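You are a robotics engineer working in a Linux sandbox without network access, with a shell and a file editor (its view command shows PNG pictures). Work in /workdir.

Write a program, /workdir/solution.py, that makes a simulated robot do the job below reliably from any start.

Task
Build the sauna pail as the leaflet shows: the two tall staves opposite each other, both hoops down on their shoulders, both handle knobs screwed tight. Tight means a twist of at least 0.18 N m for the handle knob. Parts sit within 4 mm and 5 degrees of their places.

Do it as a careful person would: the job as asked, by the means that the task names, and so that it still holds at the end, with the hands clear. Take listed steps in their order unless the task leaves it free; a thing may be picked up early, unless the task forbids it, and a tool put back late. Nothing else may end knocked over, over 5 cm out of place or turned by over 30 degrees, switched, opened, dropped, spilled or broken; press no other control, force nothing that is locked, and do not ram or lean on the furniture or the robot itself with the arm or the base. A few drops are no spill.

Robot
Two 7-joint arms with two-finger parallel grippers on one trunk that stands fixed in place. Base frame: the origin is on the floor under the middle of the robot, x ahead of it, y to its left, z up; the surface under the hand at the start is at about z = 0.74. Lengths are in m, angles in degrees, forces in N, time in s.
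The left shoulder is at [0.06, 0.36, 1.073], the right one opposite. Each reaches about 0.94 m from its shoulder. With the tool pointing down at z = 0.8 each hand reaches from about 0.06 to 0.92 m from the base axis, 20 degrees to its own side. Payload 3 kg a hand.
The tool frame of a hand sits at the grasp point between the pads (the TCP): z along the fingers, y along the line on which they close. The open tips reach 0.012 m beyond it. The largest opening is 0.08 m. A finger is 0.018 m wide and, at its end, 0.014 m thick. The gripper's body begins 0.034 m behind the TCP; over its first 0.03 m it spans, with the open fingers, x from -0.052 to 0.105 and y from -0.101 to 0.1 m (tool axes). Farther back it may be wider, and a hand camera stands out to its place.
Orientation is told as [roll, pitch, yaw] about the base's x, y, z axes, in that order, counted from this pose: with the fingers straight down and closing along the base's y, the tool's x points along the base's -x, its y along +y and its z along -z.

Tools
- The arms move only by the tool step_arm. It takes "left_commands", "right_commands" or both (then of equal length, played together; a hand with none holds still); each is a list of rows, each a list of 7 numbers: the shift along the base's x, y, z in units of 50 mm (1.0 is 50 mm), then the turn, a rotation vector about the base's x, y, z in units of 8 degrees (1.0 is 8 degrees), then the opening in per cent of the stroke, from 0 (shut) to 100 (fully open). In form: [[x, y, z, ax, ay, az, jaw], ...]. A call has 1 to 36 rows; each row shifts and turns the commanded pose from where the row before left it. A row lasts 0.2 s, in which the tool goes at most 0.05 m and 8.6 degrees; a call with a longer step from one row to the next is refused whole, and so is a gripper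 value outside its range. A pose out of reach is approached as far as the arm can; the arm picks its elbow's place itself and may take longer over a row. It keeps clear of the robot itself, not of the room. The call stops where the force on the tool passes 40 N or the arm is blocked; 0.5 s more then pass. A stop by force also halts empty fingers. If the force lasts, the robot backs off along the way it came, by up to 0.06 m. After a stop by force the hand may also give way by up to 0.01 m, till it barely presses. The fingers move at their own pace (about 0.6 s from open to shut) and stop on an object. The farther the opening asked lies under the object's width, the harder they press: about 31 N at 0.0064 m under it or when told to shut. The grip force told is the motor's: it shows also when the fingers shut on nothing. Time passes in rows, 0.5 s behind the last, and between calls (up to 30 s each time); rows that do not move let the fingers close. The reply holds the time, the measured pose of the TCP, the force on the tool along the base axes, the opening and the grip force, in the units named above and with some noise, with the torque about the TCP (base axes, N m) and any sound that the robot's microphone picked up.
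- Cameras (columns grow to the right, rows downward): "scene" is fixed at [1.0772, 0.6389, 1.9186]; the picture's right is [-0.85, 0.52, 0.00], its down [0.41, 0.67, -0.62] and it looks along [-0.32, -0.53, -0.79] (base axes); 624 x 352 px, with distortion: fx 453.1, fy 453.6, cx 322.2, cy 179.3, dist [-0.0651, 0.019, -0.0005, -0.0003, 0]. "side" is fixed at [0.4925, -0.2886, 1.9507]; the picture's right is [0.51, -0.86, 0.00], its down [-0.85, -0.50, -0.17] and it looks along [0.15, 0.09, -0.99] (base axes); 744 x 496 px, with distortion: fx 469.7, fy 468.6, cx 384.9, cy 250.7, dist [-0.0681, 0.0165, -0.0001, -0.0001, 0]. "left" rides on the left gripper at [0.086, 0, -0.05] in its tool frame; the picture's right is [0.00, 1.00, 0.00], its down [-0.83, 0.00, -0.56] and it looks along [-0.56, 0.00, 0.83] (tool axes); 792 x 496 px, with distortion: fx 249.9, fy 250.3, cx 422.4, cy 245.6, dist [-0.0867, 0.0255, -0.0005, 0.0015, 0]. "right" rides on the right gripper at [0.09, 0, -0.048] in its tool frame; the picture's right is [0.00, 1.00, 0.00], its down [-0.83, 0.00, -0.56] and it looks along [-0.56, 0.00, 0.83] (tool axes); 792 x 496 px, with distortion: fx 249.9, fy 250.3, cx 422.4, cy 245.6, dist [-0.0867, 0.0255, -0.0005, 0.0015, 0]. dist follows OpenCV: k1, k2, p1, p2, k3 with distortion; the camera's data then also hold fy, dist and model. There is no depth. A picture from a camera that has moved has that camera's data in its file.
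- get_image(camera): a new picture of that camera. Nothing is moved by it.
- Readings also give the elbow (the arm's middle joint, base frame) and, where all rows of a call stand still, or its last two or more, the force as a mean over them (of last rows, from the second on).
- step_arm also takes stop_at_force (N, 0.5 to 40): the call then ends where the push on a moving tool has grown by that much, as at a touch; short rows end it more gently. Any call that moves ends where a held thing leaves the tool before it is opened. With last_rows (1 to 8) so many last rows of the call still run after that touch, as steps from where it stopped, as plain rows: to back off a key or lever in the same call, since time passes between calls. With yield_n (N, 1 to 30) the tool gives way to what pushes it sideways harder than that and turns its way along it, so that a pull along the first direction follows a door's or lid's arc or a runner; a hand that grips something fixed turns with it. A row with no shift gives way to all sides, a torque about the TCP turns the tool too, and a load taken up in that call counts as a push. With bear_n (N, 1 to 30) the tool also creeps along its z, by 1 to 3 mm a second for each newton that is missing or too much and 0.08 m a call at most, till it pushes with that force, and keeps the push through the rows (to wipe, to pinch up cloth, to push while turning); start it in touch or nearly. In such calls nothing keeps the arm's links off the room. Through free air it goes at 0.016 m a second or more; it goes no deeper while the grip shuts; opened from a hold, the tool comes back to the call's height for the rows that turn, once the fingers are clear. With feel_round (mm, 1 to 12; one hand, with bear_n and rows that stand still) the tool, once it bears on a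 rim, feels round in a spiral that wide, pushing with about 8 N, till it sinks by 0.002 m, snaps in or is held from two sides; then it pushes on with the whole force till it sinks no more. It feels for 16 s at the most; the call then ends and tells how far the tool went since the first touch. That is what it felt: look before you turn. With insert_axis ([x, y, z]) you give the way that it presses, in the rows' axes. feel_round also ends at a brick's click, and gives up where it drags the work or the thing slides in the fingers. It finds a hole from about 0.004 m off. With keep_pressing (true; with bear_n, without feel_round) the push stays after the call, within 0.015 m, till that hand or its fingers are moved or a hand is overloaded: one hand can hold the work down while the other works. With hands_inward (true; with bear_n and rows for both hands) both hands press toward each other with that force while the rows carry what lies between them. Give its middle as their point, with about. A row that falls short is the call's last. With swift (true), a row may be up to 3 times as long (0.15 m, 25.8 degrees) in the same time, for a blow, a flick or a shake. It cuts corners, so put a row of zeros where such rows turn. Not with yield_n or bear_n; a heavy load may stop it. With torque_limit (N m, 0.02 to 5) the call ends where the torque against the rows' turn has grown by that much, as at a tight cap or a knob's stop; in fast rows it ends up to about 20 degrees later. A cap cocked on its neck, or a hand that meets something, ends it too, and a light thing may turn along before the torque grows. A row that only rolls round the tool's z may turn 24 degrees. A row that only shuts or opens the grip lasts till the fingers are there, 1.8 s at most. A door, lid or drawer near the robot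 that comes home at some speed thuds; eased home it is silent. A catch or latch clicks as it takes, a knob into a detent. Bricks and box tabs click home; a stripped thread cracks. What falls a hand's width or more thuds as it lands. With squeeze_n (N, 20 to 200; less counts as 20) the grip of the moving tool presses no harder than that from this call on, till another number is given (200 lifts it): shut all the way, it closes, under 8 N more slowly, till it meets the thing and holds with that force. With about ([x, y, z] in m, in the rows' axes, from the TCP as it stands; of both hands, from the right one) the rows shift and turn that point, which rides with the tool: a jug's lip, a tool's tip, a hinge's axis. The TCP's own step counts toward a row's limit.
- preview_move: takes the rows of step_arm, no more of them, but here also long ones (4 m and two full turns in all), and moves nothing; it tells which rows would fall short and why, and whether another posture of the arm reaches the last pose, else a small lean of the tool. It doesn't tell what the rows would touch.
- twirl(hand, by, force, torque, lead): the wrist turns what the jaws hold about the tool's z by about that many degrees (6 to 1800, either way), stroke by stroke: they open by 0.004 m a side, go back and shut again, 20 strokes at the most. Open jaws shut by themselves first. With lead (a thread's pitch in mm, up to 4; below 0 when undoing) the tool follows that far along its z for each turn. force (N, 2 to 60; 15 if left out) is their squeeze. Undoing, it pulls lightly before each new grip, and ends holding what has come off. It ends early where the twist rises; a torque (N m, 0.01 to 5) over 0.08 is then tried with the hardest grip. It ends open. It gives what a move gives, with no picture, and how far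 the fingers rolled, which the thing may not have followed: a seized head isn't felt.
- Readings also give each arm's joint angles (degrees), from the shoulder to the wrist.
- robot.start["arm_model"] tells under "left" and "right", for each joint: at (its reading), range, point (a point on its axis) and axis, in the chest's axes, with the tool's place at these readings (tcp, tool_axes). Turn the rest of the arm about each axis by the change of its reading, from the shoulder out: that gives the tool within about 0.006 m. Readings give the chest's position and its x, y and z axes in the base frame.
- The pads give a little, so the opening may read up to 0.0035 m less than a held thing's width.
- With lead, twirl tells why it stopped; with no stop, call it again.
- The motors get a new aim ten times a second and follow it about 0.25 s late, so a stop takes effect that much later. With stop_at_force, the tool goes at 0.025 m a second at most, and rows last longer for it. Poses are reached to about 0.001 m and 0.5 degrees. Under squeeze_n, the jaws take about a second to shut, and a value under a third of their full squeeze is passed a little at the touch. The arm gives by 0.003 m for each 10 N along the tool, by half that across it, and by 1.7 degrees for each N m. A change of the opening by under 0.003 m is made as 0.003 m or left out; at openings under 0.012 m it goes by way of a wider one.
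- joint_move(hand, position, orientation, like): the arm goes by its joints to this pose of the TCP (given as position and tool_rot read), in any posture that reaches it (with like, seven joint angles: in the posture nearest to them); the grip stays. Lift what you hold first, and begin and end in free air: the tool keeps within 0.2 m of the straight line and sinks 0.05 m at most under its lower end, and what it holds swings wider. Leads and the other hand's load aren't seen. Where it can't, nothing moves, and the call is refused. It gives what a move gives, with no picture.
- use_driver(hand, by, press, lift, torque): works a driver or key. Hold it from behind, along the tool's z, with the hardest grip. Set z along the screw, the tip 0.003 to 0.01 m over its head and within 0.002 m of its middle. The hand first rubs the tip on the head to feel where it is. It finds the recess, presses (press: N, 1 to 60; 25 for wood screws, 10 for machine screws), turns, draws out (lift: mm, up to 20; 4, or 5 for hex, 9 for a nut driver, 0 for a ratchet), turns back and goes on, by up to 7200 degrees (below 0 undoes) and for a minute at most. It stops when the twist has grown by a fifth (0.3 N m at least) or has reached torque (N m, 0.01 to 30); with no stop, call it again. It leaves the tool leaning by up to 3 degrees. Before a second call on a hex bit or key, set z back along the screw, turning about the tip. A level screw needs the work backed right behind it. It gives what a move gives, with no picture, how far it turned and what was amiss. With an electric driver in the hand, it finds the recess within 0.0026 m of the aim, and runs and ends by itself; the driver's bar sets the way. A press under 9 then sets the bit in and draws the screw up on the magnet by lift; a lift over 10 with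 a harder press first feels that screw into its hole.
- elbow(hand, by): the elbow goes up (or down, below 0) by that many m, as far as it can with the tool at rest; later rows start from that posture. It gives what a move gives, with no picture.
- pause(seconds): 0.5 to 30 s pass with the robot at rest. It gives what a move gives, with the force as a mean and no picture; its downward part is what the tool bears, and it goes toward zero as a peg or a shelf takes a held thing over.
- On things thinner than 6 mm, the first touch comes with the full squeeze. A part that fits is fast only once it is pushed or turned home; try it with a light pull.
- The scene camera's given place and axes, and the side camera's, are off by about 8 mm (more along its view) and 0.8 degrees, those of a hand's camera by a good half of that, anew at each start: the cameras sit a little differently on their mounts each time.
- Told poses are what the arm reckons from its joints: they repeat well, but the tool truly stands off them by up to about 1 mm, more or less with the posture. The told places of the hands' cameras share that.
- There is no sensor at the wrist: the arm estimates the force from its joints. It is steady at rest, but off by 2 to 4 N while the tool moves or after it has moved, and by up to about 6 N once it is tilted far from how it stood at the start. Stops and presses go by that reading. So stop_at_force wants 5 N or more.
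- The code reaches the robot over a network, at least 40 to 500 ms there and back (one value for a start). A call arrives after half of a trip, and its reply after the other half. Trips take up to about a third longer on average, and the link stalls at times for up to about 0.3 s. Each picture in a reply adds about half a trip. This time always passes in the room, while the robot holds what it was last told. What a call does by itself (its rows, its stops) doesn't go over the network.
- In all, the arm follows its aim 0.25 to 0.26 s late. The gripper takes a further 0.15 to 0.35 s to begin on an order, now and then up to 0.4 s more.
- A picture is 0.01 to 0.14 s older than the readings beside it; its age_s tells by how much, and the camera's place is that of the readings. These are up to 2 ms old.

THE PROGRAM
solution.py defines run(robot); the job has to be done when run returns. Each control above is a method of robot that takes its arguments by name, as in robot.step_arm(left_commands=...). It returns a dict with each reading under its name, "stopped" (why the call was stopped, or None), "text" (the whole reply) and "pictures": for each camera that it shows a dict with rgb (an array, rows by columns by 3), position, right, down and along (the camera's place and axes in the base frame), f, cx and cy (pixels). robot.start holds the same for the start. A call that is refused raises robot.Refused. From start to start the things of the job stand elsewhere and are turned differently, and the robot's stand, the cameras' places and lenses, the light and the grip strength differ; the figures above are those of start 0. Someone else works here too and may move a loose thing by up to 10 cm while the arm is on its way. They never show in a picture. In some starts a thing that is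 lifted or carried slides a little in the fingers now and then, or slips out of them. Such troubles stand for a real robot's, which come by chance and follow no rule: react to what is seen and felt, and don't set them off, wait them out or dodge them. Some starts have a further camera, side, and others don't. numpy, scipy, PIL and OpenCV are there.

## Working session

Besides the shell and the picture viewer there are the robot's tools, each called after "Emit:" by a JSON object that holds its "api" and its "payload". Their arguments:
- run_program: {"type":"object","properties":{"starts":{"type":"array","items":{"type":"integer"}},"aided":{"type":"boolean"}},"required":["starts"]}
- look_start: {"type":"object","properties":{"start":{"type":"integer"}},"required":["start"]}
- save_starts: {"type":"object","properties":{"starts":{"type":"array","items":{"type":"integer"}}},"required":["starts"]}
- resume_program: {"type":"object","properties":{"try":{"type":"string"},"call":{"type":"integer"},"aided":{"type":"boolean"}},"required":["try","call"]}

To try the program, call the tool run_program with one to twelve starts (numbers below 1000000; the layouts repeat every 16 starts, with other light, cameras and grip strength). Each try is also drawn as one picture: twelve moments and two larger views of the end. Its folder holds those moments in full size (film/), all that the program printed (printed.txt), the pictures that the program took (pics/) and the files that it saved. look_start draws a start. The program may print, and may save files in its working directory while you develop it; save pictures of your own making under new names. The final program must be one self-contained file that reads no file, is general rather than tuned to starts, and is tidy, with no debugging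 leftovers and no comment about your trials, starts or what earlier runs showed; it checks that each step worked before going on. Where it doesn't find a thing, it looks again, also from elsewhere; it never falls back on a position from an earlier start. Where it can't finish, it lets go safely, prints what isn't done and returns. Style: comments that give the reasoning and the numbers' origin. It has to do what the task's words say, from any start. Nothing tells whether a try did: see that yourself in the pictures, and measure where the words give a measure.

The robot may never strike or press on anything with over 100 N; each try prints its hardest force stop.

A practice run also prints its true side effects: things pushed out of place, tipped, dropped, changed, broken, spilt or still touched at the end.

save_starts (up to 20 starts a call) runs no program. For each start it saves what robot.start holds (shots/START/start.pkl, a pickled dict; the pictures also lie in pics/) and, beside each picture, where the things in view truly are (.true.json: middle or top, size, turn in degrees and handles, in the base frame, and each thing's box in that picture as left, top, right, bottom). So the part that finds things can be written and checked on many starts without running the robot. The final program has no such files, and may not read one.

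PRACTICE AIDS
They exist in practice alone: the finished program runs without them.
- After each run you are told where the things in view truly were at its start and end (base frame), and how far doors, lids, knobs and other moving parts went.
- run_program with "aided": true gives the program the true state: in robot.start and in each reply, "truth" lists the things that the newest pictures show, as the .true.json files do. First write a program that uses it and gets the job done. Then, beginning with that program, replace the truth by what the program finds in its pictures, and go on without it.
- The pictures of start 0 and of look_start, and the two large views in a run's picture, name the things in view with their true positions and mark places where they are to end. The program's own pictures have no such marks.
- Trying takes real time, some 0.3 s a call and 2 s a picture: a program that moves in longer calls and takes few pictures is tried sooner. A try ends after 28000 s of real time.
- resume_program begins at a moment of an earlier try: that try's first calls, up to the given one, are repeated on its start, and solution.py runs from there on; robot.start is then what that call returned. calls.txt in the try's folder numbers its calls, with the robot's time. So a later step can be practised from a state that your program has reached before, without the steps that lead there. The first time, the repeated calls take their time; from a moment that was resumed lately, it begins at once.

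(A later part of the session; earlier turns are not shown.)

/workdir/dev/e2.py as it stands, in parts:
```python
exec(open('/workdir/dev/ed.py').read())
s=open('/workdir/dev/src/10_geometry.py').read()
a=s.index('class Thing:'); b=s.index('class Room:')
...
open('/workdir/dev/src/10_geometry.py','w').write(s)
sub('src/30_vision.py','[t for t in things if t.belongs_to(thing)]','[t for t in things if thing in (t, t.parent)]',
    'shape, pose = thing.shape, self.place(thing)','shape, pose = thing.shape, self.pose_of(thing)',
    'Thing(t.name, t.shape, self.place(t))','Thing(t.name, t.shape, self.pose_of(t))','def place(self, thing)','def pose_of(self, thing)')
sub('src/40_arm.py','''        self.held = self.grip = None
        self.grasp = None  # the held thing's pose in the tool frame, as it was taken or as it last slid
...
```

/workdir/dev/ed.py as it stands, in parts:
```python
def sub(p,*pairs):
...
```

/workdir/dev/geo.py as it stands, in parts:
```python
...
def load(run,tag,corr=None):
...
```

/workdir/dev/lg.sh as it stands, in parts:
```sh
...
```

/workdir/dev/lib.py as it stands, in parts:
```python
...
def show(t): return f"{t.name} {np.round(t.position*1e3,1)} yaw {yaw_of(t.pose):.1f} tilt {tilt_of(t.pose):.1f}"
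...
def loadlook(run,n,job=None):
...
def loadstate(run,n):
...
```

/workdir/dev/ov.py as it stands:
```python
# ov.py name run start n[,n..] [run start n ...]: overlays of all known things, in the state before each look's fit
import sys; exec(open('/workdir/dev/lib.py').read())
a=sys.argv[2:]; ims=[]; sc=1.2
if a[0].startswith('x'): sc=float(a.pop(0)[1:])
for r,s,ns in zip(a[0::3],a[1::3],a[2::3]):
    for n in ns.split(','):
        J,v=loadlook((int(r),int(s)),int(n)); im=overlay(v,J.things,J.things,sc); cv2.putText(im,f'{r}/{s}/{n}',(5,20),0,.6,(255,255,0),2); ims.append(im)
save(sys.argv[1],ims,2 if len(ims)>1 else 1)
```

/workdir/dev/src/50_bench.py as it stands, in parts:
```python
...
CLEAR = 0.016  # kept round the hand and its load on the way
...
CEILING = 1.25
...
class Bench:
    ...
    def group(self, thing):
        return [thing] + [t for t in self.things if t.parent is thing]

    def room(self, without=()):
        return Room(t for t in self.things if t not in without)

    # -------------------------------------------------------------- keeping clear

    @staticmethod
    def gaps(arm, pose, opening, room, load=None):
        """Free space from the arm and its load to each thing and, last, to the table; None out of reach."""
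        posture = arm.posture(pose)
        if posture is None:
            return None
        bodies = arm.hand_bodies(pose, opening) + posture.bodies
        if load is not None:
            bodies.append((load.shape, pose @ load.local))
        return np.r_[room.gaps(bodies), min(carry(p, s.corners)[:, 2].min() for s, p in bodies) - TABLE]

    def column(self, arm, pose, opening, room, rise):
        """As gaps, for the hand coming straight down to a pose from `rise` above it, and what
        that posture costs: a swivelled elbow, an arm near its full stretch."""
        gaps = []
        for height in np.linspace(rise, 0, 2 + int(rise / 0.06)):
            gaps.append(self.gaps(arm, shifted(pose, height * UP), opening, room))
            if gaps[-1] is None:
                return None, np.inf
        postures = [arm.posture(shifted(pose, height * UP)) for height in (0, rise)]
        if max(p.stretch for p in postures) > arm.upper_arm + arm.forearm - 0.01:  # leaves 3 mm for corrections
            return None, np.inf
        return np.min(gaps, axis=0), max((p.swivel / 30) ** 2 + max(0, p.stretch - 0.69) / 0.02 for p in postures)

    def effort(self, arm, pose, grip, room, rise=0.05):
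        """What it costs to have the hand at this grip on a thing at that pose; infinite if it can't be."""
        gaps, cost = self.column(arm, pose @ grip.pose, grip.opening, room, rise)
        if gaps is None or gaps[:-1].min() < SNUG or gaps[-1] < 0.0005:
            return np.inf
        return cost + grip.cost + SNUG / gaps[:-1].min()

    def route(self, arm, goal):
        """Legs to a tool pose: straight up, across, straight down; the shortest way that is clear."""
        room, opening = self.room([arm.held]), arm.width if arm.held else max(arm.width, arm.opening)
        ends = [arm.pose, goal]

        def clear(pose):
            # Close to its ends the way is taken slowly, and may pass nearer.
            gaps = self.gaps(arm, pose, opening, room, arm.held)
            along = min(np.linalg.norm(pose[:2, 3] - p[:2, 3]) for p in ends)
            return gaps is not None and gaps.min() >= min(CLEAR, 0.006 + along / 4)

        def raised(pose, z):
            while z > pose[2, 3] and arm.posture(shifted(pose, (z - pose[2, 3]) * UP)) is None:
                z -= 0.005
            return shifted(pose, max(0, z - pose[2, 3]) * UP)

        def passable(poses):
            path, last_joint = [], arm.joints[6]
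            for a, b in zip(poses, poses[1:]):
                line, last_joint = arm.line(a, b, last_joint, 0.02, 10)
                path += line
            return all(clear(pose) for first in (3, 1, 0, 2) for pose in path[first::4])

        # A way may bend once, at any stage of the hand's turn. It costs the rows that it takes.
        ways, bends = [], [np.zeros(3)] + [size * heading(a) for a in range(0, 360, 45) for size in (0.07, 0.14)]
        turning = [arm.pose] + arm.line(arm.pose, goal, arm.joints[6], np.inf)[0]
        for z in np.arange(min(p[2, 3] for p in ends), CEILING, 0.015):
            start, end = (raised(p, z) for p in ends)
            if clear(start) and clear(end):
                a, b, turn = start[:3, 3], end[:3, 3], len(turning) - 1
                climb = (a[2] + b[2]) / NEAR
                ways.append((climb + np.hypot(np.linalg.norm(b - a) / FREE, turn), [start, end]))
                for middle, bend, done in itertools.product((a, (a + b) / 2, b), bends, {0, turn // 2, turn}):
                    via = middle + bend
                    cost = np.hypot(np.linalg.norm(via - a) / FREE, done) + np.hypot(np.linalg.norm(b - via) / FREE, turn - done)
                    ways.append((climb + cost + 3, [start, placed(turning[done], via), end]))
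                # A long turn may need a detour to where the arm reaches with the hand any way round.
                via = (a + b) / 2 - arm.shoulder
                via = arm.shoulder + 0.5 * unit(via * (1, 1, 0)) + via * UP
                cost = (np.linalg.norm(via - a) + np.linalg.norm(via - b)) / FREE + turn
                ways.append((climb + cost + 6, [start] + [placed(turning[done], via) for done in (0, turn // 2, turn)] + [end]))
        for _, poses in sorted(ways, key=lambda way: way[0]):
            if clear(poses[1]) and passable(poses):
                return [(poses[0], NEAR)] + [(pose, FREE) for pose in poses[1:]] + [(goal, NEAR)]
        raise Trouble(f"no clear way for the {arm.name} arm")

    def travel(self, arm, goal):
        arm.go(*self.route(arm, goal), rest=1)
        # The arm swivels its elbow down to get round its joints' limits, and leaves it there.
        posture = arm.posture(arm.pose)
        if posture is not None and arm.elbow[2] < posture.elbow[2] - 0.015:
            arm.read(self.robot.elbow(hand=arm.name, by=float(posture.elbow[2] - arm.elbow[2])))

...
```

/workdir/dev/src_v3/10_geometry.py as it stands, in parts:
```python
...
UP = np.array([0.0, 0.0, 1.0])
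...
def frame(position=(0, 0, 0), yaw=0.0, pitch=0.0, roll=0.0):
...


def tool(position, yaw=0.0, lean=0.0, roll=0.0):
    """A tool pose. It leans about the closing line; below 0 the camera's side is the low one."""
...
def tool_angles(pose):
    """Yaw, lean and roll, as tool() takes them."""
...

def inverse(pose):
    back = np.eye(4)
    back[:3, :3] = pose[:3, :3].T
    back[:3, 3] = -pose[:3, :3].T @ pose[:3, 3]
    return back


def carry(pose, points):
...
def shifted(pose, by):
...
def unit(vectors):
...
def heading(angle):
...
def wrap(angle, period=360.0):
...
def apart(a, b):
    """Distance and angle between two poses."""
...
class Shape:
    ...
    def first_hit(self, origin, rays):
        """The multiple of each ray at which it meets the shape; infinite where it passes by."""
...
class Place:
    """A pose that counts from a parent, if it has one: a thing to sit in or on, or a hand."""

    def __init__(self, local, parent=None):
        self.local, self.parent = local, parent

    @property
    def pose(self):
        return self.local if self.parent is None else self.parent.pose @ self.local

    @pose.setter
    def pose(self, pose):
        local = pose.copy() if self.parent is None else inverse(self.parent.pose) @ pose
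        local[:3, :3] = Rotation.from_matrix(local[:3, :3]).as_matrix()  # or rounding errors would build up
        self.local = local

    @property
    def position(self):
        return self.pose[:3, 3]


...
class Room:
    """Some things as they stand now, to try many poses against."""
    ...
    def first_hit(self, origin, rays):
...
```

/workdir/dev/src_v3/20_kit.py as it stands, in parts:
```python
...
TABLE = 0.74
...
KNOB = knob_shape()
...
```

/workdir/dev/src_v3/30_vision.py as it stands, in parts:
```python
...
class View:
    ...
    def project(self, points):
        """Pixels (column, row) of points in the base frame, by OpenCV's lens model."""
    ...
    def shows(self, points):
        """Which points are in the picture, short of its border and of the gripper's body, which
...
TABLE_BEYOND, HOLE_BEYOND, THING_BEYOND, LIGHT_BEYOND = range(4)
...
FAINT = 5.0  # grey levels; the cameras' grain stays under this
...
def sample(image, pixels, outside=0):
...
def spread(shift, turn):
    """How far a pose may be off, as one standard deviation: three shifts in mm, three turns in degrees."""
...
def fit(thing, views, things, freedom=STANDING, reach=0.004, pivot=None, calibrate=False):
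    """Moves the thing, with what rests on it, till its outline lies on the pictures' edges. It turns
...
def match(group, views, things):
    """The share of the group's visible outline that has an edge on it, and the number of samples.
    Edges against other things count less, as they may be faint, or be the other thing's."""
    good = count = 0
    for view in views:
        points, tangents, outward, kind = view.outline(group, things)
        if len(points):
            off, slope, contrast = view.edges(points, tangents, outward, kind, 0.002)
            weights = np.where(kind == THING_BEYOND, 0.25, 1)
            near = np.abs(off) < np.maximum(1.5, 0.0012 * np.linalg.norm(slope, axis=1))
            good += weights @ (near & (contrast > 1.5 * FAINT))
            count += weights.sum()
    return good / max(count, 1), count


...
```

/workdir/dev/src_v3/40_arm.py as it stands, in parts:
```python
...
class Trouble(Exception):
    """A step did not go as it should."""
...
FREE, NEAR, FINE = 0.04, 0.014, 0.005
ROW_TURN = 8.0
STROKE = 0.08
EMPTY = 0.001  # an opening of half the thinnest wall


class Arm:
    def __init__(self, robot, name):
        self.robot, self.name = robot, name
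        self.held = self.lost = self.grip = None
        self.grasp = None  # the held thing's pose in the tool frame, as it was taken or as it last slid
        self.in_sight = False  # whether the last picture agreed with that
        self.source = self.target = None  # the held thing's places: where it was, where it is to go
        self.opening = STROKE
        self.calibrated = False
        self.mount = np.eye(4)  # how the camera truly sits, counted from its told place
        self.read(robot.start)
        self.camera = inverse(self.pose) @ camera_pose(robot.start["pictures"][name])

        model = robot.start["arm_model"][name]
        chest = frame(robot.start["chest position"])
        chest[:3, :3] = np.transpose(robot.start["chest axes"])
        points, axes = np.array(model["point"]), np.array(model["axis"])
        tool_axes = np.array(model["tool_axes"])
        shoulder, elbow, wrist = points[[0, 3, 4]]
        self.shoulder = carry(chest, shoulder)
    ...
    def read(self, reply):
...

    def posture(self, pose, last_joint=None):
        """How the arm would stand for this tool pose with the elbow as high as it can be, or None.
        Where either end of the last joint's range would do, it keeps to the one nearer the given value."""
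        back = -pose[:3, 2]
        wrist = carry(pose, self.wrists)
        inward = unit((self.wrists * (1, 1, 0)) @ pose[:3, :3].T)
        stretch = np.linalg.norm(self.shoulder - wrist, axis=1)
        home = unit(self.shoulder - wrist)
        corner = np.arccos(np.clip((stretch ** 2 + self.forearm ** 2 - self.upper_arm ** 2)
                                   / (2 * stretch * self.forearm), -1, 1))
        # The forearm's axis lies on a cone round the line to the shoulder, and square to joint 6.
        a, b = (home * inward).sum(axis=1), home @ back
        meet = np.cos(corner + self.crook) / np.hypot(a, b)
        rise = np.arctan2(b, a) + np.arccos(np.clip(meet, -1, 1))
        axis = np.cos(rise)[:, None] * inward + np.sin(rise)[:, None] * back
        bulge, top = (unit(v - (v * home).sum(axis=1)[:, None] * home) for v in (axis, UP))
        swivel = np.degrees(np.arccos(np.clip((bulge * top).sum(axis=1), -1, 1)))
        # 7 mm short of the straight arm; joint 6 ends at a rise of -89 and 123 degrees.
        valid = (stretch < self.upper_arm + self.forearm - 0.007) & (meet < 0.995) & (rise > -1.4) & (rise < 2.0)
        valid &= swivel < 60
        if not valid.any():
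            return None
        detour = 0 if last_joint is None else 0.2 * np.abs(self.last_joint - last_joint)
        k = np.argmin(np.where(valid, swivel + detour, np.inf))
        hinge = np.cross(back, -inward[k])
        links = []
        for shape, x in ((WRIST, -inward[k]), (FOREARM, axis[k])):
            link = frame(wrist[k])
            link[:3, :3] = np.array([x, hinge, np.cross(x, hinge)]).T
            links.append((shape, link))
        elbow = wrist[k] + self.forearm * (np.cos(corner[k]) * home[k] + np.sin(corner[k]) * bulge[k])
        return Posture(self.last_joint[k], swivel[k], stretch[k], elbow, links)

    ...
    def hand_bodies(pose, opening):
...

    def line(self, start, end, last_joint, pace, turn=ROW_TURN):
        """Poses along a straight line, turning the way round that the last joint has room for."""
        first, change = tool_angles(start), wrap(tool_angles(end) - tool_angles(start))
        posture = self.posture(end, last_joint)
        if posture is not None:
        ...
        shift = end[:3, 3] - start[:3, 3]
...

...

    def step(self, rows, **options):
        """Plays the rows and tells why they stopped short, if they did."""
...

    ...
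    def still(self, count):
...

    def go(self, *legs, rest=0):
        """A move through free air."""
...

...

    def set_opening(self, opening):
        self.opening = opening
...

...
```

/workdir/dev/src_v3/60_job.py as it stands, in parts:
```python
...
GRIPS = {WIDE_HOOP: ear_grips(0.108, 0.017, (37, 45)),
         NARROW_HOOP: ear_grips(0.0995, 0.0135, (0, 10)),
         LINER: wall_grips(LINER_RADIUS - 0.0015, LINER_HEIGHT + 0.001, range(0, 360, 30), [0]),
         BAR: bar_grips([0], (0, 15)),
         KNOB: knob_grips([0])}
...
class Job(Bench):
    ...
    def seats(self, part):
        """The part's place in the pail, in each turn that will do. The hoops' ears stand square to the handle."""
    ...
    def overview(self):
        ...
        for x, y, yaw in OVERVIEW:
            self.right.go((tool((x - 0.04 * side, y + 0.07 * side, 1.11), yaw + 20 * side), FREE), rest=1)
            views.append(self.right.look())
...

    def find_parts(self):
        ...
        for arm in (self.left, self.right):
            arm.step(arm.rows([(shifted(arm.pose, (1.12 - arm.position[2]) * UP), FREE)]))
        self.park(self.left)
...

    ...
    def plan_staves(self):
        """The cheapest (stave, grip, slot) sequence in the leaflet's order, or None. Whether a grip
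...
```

```bash
cd /workdir && cat dev/ed.py; python - <<'E'
exec(open('dev/ed.py').read())
sub('src/10_geometry.py', '''def inverse(pose):''', '''def upright(pose):
    """The tool pose with the same closing line that leans least."""
    across = pose[:3, 1]
    down = unit(across * across[2] - UP)
    pose = pose.copy()
    pose[:3, :3] = np.array([np.cross(across, down), across, down]).T
    return pose


def backed(pose, by):
    """The tool pose as nearly straight above as the fingers can slide off what is between them."""
    return shifted(pose, -by * upright(pose)[:3, 2])


def inverse(pose):''')
sub('src/40_arm.py', '''EMPTY = 0.001  # an opening of half the thinnest wall

''', '''EMPTY = 0.001  # an opening of half the thinnest wall


def coordinates(pose, near_yaw):
    """A tool's position, yaw, lean and roll, with the yaw within half a turn of the given one."""
    yaw, lean, roll = tool_angles(pose)
    return np.r_[pose[:3, 3], near_yaw + wrap(yaw - near_yaw), lean, roll]


def pose_at(point):
    return tool(point[:3], *point[3:])


def line(start, end, pace, turn=ROW_TURN):
    """The coordinates for each row on the straight way from the start's to the end's."""
    change = end - start
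    rows = max(np.linalg.norm(change[:3]) / pace, np.hypot(abs(change[3]) + abs(change[5]), change[4]) / turn)
    # It sets off and arrives gently, since the arm lags behind its aim and would cut corners.
    steps = np.array([0.3, 0.7] + [1] * (int(rows) - 1) + [0.7, 0.3] if rows >= 1 else [0.5, 0.5])
    return list(start + np.outer(np.cumsum(steps) / steps.sum(), change)) if rows > 0.01 else []

''',
'''    def posture(self, pose, last_joint=None):
        """How the arm would stand for this tool pose with the elbow as high as it can be, or None.
        Where either end of the last joint's range would do, it keeps to the one nearer the given value."""''',
'''    @property
    def here(self):
        return coordinates(self.pose, 0)

    def posture(self, pose, last_joint=None):
        """How the arm would stand for this tool pose with the elbow as high as it can be, or None.
        Where either end of the last joint's range would do, a rough value for it tells which.\"""",''' .rstrip(','),
'''        valid &= swivel < 60
        if not valid.any():
            return None
        detour = 0 if last_joint is None else 0.2 * np.abs(self.last_joint - last_joint)
        k = np.argmin(np.where(valid, swivel + detour, np.inf))
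''', '''        valid &= (swivel < 60) & (last_joint is None or np.abs(self.last_joint - last_joint) < 150)
        if not valid.any():
            return None
        k = np.argmin(np.where(valid, swivel, np.inf))
''')
s=open('dev/src/40_arm.py').read()
a=s.index('    def line(self, start, end'); b=s.index('    def step(self')
s=s[:a]+'''    def path(self, legs):
        """Straight lines through (pose, pace) pairs, each with the shorter turn."""
        points = [self.here]
        for pose, pace in legs:
            points += line(points[-1], coordinates(pose, points[-1][3]), pace)
        return points

    def rows(self, path):
        """Rows for step_arm along a path that begins where the tool is."""
        poses = [pose_at(point) for point in path]
        return [[*map(float, (b[:3, 3] - a[:3, 3]) / 0.05),
                 *map(float, Rotation.from_matrix(b[:3, :3] @ a[:3, :3].T).as_rotvec(degrees=True) / 8),
                 100 * self.opening / STROKE] for a, b in zip(poses, poses[1:])]

'''+s[b:]
a=s.index('    def go(self'); b=s.index('    def set_opening')
s=s[:a]+'''    def move(self, path, rest=0):
        """A move through free air."""
        stopped = self.step(self.rows(path) + self.still(rest))
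        if stopped:
            raise Trouble(f"the {self.name} arm was stopped: {stopped}")
        shift, turn = apart(self.pose, pose_at(path[-1]))
        if shift > 0.008 or turn > 5:
            raise Trouble(f"the {self.name} arm fell short")

    def go(self, *legs, rest=0):
        self.move(self.path(legs), rest)

    def touch(self, *poses, force=8, pace=FINE):
        """A slow move that ends early on contact: as a rule at twice the force reading's error."""
        self.step(self.rows(self.path([(pose, pace) for pose in poses])), stop_at_force=force)

'''+s[b:]
open('dev/src/40_arm.py','w').write(s)

s=open('dev/src/50_bench.py').read()
a=s.index('    @staticmethod\n    def gaps('); b=s.index('    def effort(')
s=s[:a]+'''    @staticmethod
    def gaps(arm, pose, posture, opening, room, load=None):
        """Free space from the arm and its load to each thing and, last, to the table."""
        bodies = arm.hand_bodies(pose, opening) + posture.bodies
        if load is not None:
            bodies.append((load.shape, pose @ load.local))
        return np.r_[room.gaps(bodies), min(carry(p, s.corners)[:, 2].min() for s, p in bodies) - TABLE]

    def column(self, arm, pose, opening, room, rise):
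        """As gaps, for the hand coming down to a pose from `rise` above it, and what that costs:
        a swivelled elbow, an arm near its full stretch. The arm has to keep 3 mm of reach for
        corrections, and its last joint to one end of its range."""
        poses = [backed(pose, height) for height in np.linspace(0, rise, 2 + int(rise / 0.06))]
        postures = list(itertools.takewhile(bool, map(arm.posture, poses)))
        if (len(postures) < len(poses) or np.ptp([p.last_joint for p in postures]) > 150
                or max(p.stretch for p in postures) > arm.upper_arm + arm.forearm - 0.01):
            return None, np.inf
        gaps = np.min([self.gaps(arm, *pair, opening, room) for pair in zip(poses, postures)], axis=0)
        return gaps, max((p.swivel / 30) ** 2 + max(0, p.stretch - 0.69) / 0.02 for p in postures)

'''+s[b:]
a=s.index('    def route('); b=s.index('        # The arm swivels its elbow down')
s=s[:a]+'''    def route(self, arm, goal):
        """A path to a tool pose: straight up, across, straight down; the shortest one that is clear.
        The hand turns the way round that its last joint has room for."""
        room, opening = self.room([arm.held]), arm.width if arm.held else max(arm.width, arm.opening)
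        first, arrival = arm.here, arm.posture(goal)
        if arrival is None:
            raise Trouble(f"the {arm.name} arm does not reach so far")
        last = coordinates(goal, first[3] + arm.sense * (arm.joints[6] - arrival.last_joint))

        def posture(point):
            return arm.posture(pose_at(point), arm.joints[6] - arm.sense * (point[3] - first[3]))

        def clear(point):
            # Close to its ends the way is taken slowly, and may pass nearer.
            least = min(CLEAR, *(0.006 + np.linalg.norm((point - p)[:2]) / 4 for p in (first, last)))
            stand = posture(point)
            return stand is not None and self.gaps(arm, pose_at(point), stand, opening, room, arm.held).min() >= least

        def raised(point, z):
            higher = (np.r_[point[:2], height, point[3:]] for height in np.arange(z, point[2], -0.005))
            return next(filter(posture, higher), point)

        # A way may bend once, at any stage of the hand's turn. It costs the rows that it takes.
        ways, bends = [], [np.zeros(3)] + [size * heading(a) for a in range(0, 360, 45) for size in (0.07, 0.14)]
        for z in np.arange(min(first[2], last[2]), CEILING, 0.015):
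            start, end = raised(first, z), raised(last, z)
            if clear(start) and clear(end):
                spots, turns = np.hsplit(np.linspace(start, end, 3), 2)
                vias = [[np.r_[spot + bend, turn]] for spot, bend, turn in itertools.product(spots, bends, turns)]
                # A long turn may need a detour to where the arm reaches with the hand any way round.
                inner = (arm.shoulder + 0.5 * unit((spots[1] - arm.shoulder) * (1, 1, 0))) * (1, 1, 0) + spots[1] * UP
                for via in [[], *vias, [np.r_[inner, turn] for turn in turns]]:
                    points = [start, *via, end]
                    rows = np.linalg.norm(np.diff(points, axis=0) / np.repeat([FREE, ROW_TURN], 3), axis=1)
                    ways.append(((start[2] + end[2]) / NEAR + rows.sum() + 3 * len(via), points))
        for _, points in sorted(ways, key=lambda way: way[0]):
            legs = list(zip(points, points[1:]))
            samples = [point for a, b in legs for point in line(a, b, 0.02, 10)]
            if clear(points[1]) and all(clear(point) for k in (3, 1, 0, 2) for point in samples[k::4]):
                across = [point for a, b in legs for point in line(a, b, FREE)]
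                return [first] + line(first, points[0], NEAR) + across + line(points[-1], last, NEAR)
        raise Trouble(f"no clear way for the {arm.name} arm")

    def travel(self, arm, goal):
        arm.move(self.route(arm, goal), rest=1)
'''+s[b:]
s=s.replace("posture = arm.posture(arm.pose)\n","posture = arm.posture(arm.pose, arm.joints[6])\n")
open('dev/src/50_bench.py','w').write(s)
sub('src/60_job.py','''            self.right.go((tool((x - 0.04 * side, y + 0.07 * side, 1.11), yaw + 20 * side), FREE), rest=1)''',
'''            self.travel(self.right, tool((x - 0.04 * side, y + 0.07 * side, 1.11), yaw + 20 * side))''',
'''            arm.step(arm.rows([(shifted(arm.pose, (1.12 - arm.position[2]) * UP), FREE)]))''',
'''            arm.step(arm.rows(arm.path([(shifted(arm.pose, (1.12 - arm.position[2]) * UP), FREE)])))''')
E
sed -n 68,76p dev/src/40_arm.py; grep -n "arm.gaps\|self.gaps(\|\.line(" dev/src/*.py
```

```text
def sub(p,*pairs):
    p='/workdir/dev/'+p; s=open(p).read()
    for a,b in zip(pairs[::2],pairs[1::2]):
        assert s.count(a)==1,(p,a,s.count(a)); s=s.replace(a,b)
    open(p,'w').write(s)
        self.width = reply[self.name + "_gripper_width"]
        self.twist = reply[self.name + "_moment"][2]
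        self.joints = reply[self.name + "_joint angles"]
        self.elbow = np.array(reply[self.name + "_elbow"])
        return reply

    @property
    def position(self):
        return self.pose[:3, 3]
dev/src/50_bench.py:64:        gaps = np.min([self.gaps(arm, *pair, opening, room) for pair in zip(poses, postures)], axis=0)
dev/src/50_bench.py:90:            return stand is not None and self.gaps(arm, pose_at(point), stand, opening, room, arm.held).min() >= least
```

```bash
cd /workdir && ls runs/030_start19 | grep state | tr '\n' ' '; ls runs/030_start24 | grep state | tail -3 | tr '\n' ' '; dev/lg.sh 030_start19 | grep -A8 'STATE 17[0-9]' | cut -c1-170 | tail -12; grep -h 'hardest at' runs/030_start2[348]/log.txt | sed 's/.*hardest at/hardest/; s/ |.*//' | sort | uniq -c | sort -k3 -n | tail -4
```

```text
state_018.pkl state_043.pkl state_056.pkl state_069.pkl state_083.pkl state_096.pkl state_111.pkl state_124.pkl state_137.pkl state_151.pkl state_164.pkl state_177.pkl state_185.pkl state_199.pkl state_213.pkl state_227.pkl state_241.pkl state_250.pkl state_288.pkl state_308.pkl state_311.pkl  > STATE 177 next_stave 
 > PICK right short stave [625.2 -41.7 768.7] yaw 176.3 tilt 0.1 [90. 0. 0.] [0.001 0. 0.111]
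#178 t=456.9 right rows=25 p=[0.625, -0.0414, 0.9271] r=[0.1, -0.1, -93.8] F=[-0.9, 0.4, 0.0] w=0.036 g=0.1
#179 t=457.8 elbow right rows=0 {'by': 0.06598418509502069} p=[0.625, -0.0416, 0.9272] r=[0.2, -0.2, -93.8] F=[-0.2, 0.0, -0.1] w=0.036 g=0.1
 right hand out of reach, approached as far as the arm can: row 1
 > arrived [-0.1 0.3 1.5] [-0.2 -0.1 0.1] posture (114, 11, (0.566), ([0.22, -0.21, 1.31])) elbow [0.33 -0.39 1.26]
 > track rack ok 0.97 n=184 moved [0.4 -0.1 -0.5] [0. 0. 0.3] -> rack [600.4 92.8 741.1] yaw 176.6 tilt 0.1
#181 t=460.4 right rows=9 p=[0.6238, -0.0411, 0.8795] r=[0.2, -0.2, -93.3] F=[-0.4, -1.8, 1.6] w=0.036 g=0.0
#182 t=461.8 right rows=2 p=[0.6238, -0.0412, 0.8794] r=[0.2, -0.2, -93.3] F=[-0.3, -1.7, 1.5] w=0.012 g=25.3
    527 hardest 40 N
```

```bash
cd /workdir && sed -n 77,90p dev/src/40_arm.py; cat > /tmp/t.py <<'E'
exec(open('/workdir/dev/lib.py').read())
J=loadstate((30,19),177); a=J.right
for z in (0.879,0.93,0.98,1.044):
    print(z,[(lambda p:p and (round(p.last_joint),round(p.swivel)))(a.posture(tool((0.6238,-0.0412,z),-93.3),n)) for n in (None,114,-200)])
print(a.last_joint[[0,-1]])
print([(np.round(s.position[:2],3),np.round(tool_angles(g.pose)),k) for s,g,k in J.plan_staves()])
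E
python /tmp/t.py; grep '^#18[1-3]' runs/030_start19/log.txt | sed 's/.*r=/r=/; s/F=.*q=/q=/' | cut -c1-120
```

```text
    @property
    def here(self):
        return coordinates(self.pose, 0)

    def posture(self, pose, last_joint=None):
        """How the arm would stand for this tool pose with the elbow as high as it can be, or None.
        Where either end of the last joint's range would do, a rough value for it tells which.""""
        back = -pose[:3, 2]
        wrist = carry(pose, self.wrists)
        inward = unit((self.wrists * (1, 1, 0)) @ pose[:3, :3].T)
        stretch = np.linalg.norm(self.shoulder - wrist, axis=1)
        home = unit(self.shoulder - wrist)
        corner = np.arccos(np.clip((stretch ** 2 + self.forearm ** 2 - self.upper_arm ** 2)
r=[0.2, -0.2, -93.3] q=[-21, 52, 60, 102, -52, 60, -207] stop=None
r=[0.2, -0.2, -93.3] q=[-21, 52, 60, 102, -52, 60, -207] stop=None
r=[-0.1, 0.1, -7.2] q=[9, 22, 24, 100, -10, 60, 43] stop=NoneTraceback (most recent call last):
  File "/tmp/t.py", line 1, in <module>
    exec(open('/workdir/dev/lib.py').read())
    ~~~~^^^^^^^^^^^^^^^^^^^^^^^^^^^^^^^^^^^^
  File "<string>", line 4, in <module>
  File "solution", line 693
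    Where either end of the last joint's range would do, a rough value for it tells which.""""
                                                                                             ^
SyntaxError: unterminated string literal (detected at line 693)
```

```bash
cd /workdir && sed -i 's/tells which.""""/tells which."""/' dev/src/40_arm.py && python /tmp/t.py; cat > /tmp/t2.py <<'E'
exec(open('/workdir/dev/lib.py').read())
J=loadstate((30,24),308); a=J.right; k=J.knobs[0]
print(show(J.pail),show(k),np.linalg.norm((J.pail.position-a.shoulder)[:2]),len(list(J.ways(k))))
seat=J.seats(k)[0]
for g in GRIPS[KNOB][:6]:
    print([ (lambda p:p and (round(p.stretch,3),round(p.swivel)))(a.posture(shifted(seat.pose@g.pose,h*UP))) for h in (0,0.03,0.05)], a.upper_arm+a.forearm, J.effort(a,k.pose,g,J.room([k])))
E
python /tmp/t2.py
```

```text
0.879 [(114, 10), (114, 10), (-204, 52)]
0.93 [(114, 11), (114, 11), (-204, 56)]
0.98 [(114, 12), (114, 12), None]
1.044 [(114, 13), (114, 13), None]
[-204.  114.]
[(array([ 0.625, -0.042]), array([90.,  0.,  0.]), 10)]
pail [ 744.8 -203.6  740.4] yaw 33.2 tilt 0.2 first knob [ 585.1 -378.6  739.9] yaw 39.5 tilt 0.0 0.7025350588557868 0
[(np.float64(0.703), 1), (np.float64(0.71), 1), None] 0.7193558933775437 0.1000561335802523
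[(np.float64(0.703), 1), (np.float64(0.71), 1), None] 0.7193558933775437 0.10005620960333658
[(np.float64(0.703), 1), (np.float64(0.71), 1), None] 0.7193558933775437 0.10005603938657764
[(np.float64(0.703), 1), (np.float64(0.71), 1), None] 0.7193558933775437 0.26899041102358934
[(np.float64(0.703), 1), (np.float64(0.71), 1), None] 0.7193558933775437 0.10005620960333578
[(np.float64(0.703), 1), (np.float64(0.71), 1), None] 0.7193558933775437 0.10005603938657764
```

```bash
cd /workdir && python - <<'E'
exec(open('dev/ed.py').read())
sub('src/30_vision.py','''    Edges against other things count less, as they may be faint, or be the other thing's."""''',
'''    Edges against other things count less, as they may be faint, or be the other thing's. But
    where the picture is grey or blue inside the outline, there is surely no wood."""''',
'''            weights = np.where(kind == THING_BEYOND, 0.25, 1)
            near = np.abs(off) < np.maximum(1.5, 0.0012 * np.linalg.norm(slope, axis=1))
            good += weights @ (near & (contrast > 1.5 * FAINT))
''','''            found = (np.abs(off) < np.maximum(1.5, 0.0012 * np.linalg.norm(slope, axis=1))) & (contrast > 1.5 * FAINT)
            red, _, blue = sample(view.rgb, view.project(points - 0.0012 * outward)[None])[0].T
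            weights = np.where((kind == THING_BEYOND) & (found | (blue < 0.85 * red) | (red < 60)), 0.25, 1)
            good += weights @ found
''')
E
cat > dev/t12.py <<'E'
# slide scan on given looks
import sys; exec(open('/workdir/dev/lib.py').read())
def say(*a): pass
def scan(J,v,free):
    arm=v.arm; thing=arm.held; pivot=upright(arm.pose); out=[]
    for slide in np.arange(0,0.045,0.004):
        thing.pose=pivot@frame((0,0,slide))@inverse(pivot)@arm.pose@inverse(arm.grip.pose)
        fit(thing,[v],J.things,free,0.004,pivot); sh,c=match([thing],[v],J.things)
        d=carry(inverse(pivot),carry(thing.pose@arm.grip.pose,(0,0,0)))
        out.append(f'{d[2]*1e3:.0f}:{sh:.2f}/{c*(2*sh-1):.0f}')
    return ' '.join(out)
for a in sys.argv[1:]:
    r,s,n=map(int,a.split('/')); J,v=loadlook((r,s),n); print(a,v.arm.held.name,round(v.arm.width*1e3,1),scan(J,v,spread((1,2,2),(2,1,3) if v.arm.width<0.007 else (0.7,1,0.3))))
E
grep -B3 SLID runs/030_start{18,22,16}/log.txt | grep get_image | cut -c1-50; grep -A12 'SLID' runs/030_start18/log.txt | grep -e follow -e excess | cut -c1-120
```

```text
runs/030_start18/log.txt-#73 get_image {'camera': 
runs/030_start22/log.txt-#124 get_image {'camera':
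runs/030_start22/log.txt-#126 get_image {'camera':
runs/030_start22/log.txt-#180 get_image {'camera':
runs/030_start22/log.txt-#183 get_image {'camera':
runs/030_start16/log.txt-#282 get_image {'camera':
  > follow tall stave ok 0.92 n=58 SLID in hand [-18.8   0.9 -17. ] [-0.2  1.7 -0.1]
  > follow tall stave ok 0.90 n=60  in hand [-18.2   0.9 -17.1] [-0.2  1.6 -0.1]
  > excess tall stave 25.7 of 26 [ 5.3  0.4 25.5] [ 0.4  0.2 -0. ]
  > follow tall stave ok 0.89 n=58  in hand [-18.8   0.9 -16.9] [ 0.   1.7 -0.1]
```

```bash
cd /workdir && python dev/t12.py 30/15/49 30/15/51 30/15/57 30/15/63 30/18/73 30/18/75 30/22/124 30/22/126 30/22/180 30/22/183 30/15/35 30/15/37 30/16/282; dev/lg.sh 030_start18 | grep -B8 -m1 SLID | cut -c1-140
```

```text
30/15/49 tall stave 4.1 3:0.59/12 5:0.62/17 10:0.68/24 11:0.67/22 18:0.74/31 22:0.81/35 22:0.80/37 32:0.78/30 35:0.79/30 35:0.83/32 42:0.93/41 42:0.93/41
30/15/51 tall stave 4.1 2:0.64/22 5:0.64/23 11:0.66/24 11:0.68/27 16:0.39/-18 21:0.87/52 27:0.88/54 30:0.87/54 30:0.87/54 35:0.85/50 42:0.90/51 42:0.90/53
30/15/57 tall stave 4.1 3:0.68/29 4:0.69/28 9:0.67/26 13:0.66/20 18:0.71/29 25:0.77/35 27:0.86/57 31:0.89/58 31:0.91/60 37:0.93/67 40:0.90/59 41:0.94/64
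30/15/63 tall stave 4.3 -1:0.58/9 3:0.61/14 9:0.60/12 11:0.56/8 15:0.72/29 20:0.79/37 23:0.81/43 29:0.85/39 35:0.85/38 35:0.84/36 41:0.85/39 41:0.85/39
30/18/73 tall stave 4.6 2:0.67/20 6:0.79/38 12:0.83/45 15:0.85/47 17:0.85/44 21:0.87/44 24:0.90/44 25:0.91/46 29:0.87/43 32:0.88/46 37:0.87/45 41:0.83/39
30/18/75 tall stave 4.6 2:0.67/20 8:0.79/38 13:0.84/48 16:0.88/51 16:0.87/53 21:0.88/45 24:0.91/45 24:0.90/44 30:0.86/43 32:0.87/46 36:0.88/44 41:0.82/39
30/22/124 short stave 11.8 2:0.71/10 2:0.82/14 7:0.55/2 13:0.54/1 16:0.40/-2 21:0.48/-0 24:0.70/6 28:0.00/-0 32:0.00/-0 36:0.00/-0 40:0.00/-0 44:0.00/-0
30/22/126 short stave 11.8 1:0.93/41 2:0.93/41 2:0.91/39 8:0.87/36 12:0.77/26 14:0.67/17 20:0.54/5 25:0.53/3 28:0.48/-2 33:0.42/-10 36:0.51/1 39:0.51/1
30/22/180 short stave 12.0 0:0.73/17 1:0.72/17 2:0.72/17 8:0.63/9 14:0.53/2 18:0.49/-1 23:0.48/-2 30:0.50/0 32:0.48/-1 36:0.44/-5 39:0.43/-6 43:0.40/-8
30/22/183 short stave 12.0 0:0.86/51 0:0.86/51 1:0.86/51 11:0.68/26 13:0.68/26 20:0.54/6 21:0.56/9 26:0.53/4 31:0.49/-2 35:0.48/-4 38:0.47/-5 41:0.47/-7
30/15/35 tall stave 10.3 0:0.93/54 0:0.95/56 1:0.94/56 4:0.92/56 12:0.80/38 18:0.71/26 21:0.71/26 21:0.71/27 26:0.66/22 34:0.69/26 38:0.67/24 43:0.67/26
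30/15/37 tall stave 10.3 -0:0.98/84 0:0.97/83 2:0.97/83 5:0.96/82 9:0.92/75 15:0.82/55 19:0.77/46 21:0.72/38 24:0.73/41 29:0.62/23 33:0.63/23 39:0.57/13
30/16/282 liner 1.1 -5:0.52/1 5:0.81/20 5:0.83/21 7:0.70/15 13:0.49/-1 18:0.45/-4 22:0.42/-6 28:0.39/-9 32:0.39/-8 35:0.38/-10 40:0.35/-12 43:0.34/-14
 > arrived [1.8 0.8 3.2] [-0.1 -0. 0.1] posture (-74, 2, (0.673), ([0.27, -0.18, 1.24])) elbow [0.31 -0.22 1.23]
 > track rack ok 0.97 n=103 moved [1.2 -0.2 -0.3] [0.1 -0. -0.4] -> rack [626.2 80.9 740.4] yaw 177.6 tilt 0.1
#68 t=185.9 right rows=11 p=[0.6659, 0.212, 0.9534] r=[0.0, -40.0, 88.0] F=[0.5, -1.1, 2.2] w=0.0362 g=0.0
#69 t=187.7 right rows=2 p=[0.6659, 0.212, 0.9533] r=[0.0, -40.0, 88.0] F=[0.4, -1.3, 2.2] w=0.0101 g=25.1
#70 t=191.3 right rows=15 p=[0.6651, 0.2119, 1.1184] r=[-0.1, -40.0, 87.5] F=[2.1, -1.4, 0.8] w=0.0046 g=25.0
 > follow tall stave ok 0.79 n=60 in hand [-0.2 0.9 -1.1] [-0. 1. -0.]
#72 t=196.0 right rows=19 p=[0.6694, -0.2488, 1.0149] r=[0.4, -39.3, 122.4] F=[1.5, 0.6, -0.4] w=0.0046 g=25.2
 > arrived [0.7 -0.9 0.1] [-0.4 -0.3 -0.1] posture (-130, 2, (0.614), ([0.28, -0.37, 1.32])) elbow [0.28 -0.4 1.31]
 > follow tall stave ok 0.92 n=58 SLID in hand [-18.8 0.9 -17.] [-0.2 1.7 -0.1]
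```

```bash
cd /workdir && cat > dev/t12.py <<'E'
# slide scan on given looks
import sys; exec(open('/workdir/dev/lib.py').read())
def say(*a): pass
RAYS=np.array([(x,y,1) for x in np.arange(-0.5,0.5,0.012) for y in np.arange(-1,0.85,0.012)])
def covers(v,thing,things):
    eye,rays=v.pose[:3,3],RAYS@v.pose[:3,:3].T
    depth=Room([thing]).first_hit(eye,rays); rays,depth=rays[np.isfinite(depth)],depth[np.isfinite(depth)]
    rays=rays[(depth<Room(v.hand).first_hit(eye,rays))&np.isinf(Room(t for t in things if t is not thing).first_hit(eye,rays))&v.shows(eye+rays)]
    if not len(rays): return 0,0
    red,_,blue=sample(v.rgb,v.project(eye+rays)[None])[0].T
    w=blue<0.75*red
    return w.sum(),(~w).sum()
def scan(J,v,free):
    arm=v.arm; thing=arm.held; pivot=upright(arm.pose); out=[]
    for slide in np.arange(0,0.049,0.004):
        thing.pose=pivot@frame((0,0,slide))@inverse(pivot)@arm.pose@inverse(arm.grip.pose)
        fit(thing,[v],J.things,free,0.004,pivot); g,b=covers(v,thing,J.things)
        d=carry(inverse(pivot),carry(thing.pose@arm.grip.pose,(0,0,0)))
        out.append(f'{d[2]*1e3:.0f}:{g-b}({b})')
    return ' '.join(out)
for a in sys.argv[1:]:
    r,s,n=map(int,a.split('/')); J,v=loadlook((r,s),n); print(a,v.arm.held.name[:5],round(v.arm.width*1e3,1),scan(J,v,spread((1,2,.5),(2,.5,3) if v.arm.width<0.007 else (0.7,1,0.3))))
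E
python dev/t12.py 30/15/49 30/15/51 30/15/57 30/15/63 30/18/71 30/18/73 30/18/75 30/22/124 30/22/126 30/22/180 30/22/183 30/15/35 30/15/37;  python dev/ov.py a x1.0 30 18 75 30 16 282
```

```text
30/15/49 tall  4.1 0:566(538) 4:635(463) 8:644(462) 12:724(382) 16:806(296) 20:878(217) 24:919(170) 28:942(150) 32:987(105) 36:1006(76) 40:1034(41) 43:1026(21) 48:990(16)
30/15/51 tall  4.1 -0:539(534) 4:600(473) 8:639(430) 12:598(460) 16:772(311) 20:846(232) 24:888(176) 29:940(116) 32:957(96) 36:974(57) 40:1008(51) 43:1005(41) 48:975(30)
30/15/57 tall  4.1 1:537(493) 4:510(521) 8:587(443) 12:652(376) 16:724(296) 20:780(236) 24:833(176) 28:897(124) 32:939(76) 36:947(49) 40:957(27) 43:932(21) 48:903(11)
30/15/63 tall  4.3 -0:653(506) 4:702(455) 8:726(422) 12:713(427) 16:797(327) 20:896(214) 24:928(172) 29:982(129) 33:1041(82) 36:1050(55) 40:1058(27) 44:1044(15) 48:1014(9)
30/18/71 tall  4.6 0:898(296) 4:960(230) 8:1016(168) 12:1061(113) 16:1080(73) 20:1106(33) 24:1125(2) 27:1106(1) 32:1069(1) 36:1031(2) 40:990(6) 44:969(4) 48:937(5)
30/18/73 tall  4.6 0:826(293) 4:893(221) 8:933(175) 12:973(118) 16:1017(66) 20:1014(38) 24:1053(4) 28:1031(1) 32:1002(0) 36:966(4) 40:935(5) 44:910(3) 48:874(2)
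30/18/75 tall  4.6 0:786(296) 4:848(231) 8:900(169) 12:940(114) 16:984(62) 20:985(33) 24:1014(6) 28:988(3) 31:958(4) 36:924(8) 40:887(12) 44:865(8) 48:836(5)
30/22/124 short 11.8 -0:79(8) 4:58(0) 8:35(0) 12:40(0) 16:32(0) 20:13(0) 24:0(0) 28:0(0) 32:0(0) 36:4(0) 40:4(0) 44:2(0) 48:0(0)
30/22/126 short 11.8 1:939(17) 3:916(6) 8:830(5) 12:766(7) 16:697(28) 20:624(47) 24:569(61) 28:522(75) 32:447(112) 36:432(112) 40:423(113) 44:423(110) 48:402(118)
30/22/180 short 12.0 0:618(9) 3:565(2) 8:487(0) 12:435(0) 16:384(0) 20:333(0) 24:301(0) 28:264(0) 32:227(0) 36:200(0) 40:174(0) 44:155(0) 48:130(0)
30/22/183 short 12.0 0:832(5) 4:785(0) 8:726(0) 12:690(0) 16:656(0) 20:588(22) 24:551(22) 28:512(25) 32:461(32) 36:437(31) 40:410(32) 44:386(36) 48:352(38)
30/15/35 tall  10.3 0:1135(36) 3:1113(32) 7:1081(30) 12:1010(29) 16:947(23) 20:891(8) 24:828(7) 28:769(8) 32:710(8) 36:654(9) 40:604(9) 44:570(6) 48:538(5)
30/15/37 tall  10.3 -0:1295(57) 3:1279(48) 7:1249(44) 11:1215(35) 16:1138(34) 19:1087(27) 23:1026(25) 28:971(27) 32:916(28) 36:863(26) 40:813(27) 44:763(35) 47:733(37)
```

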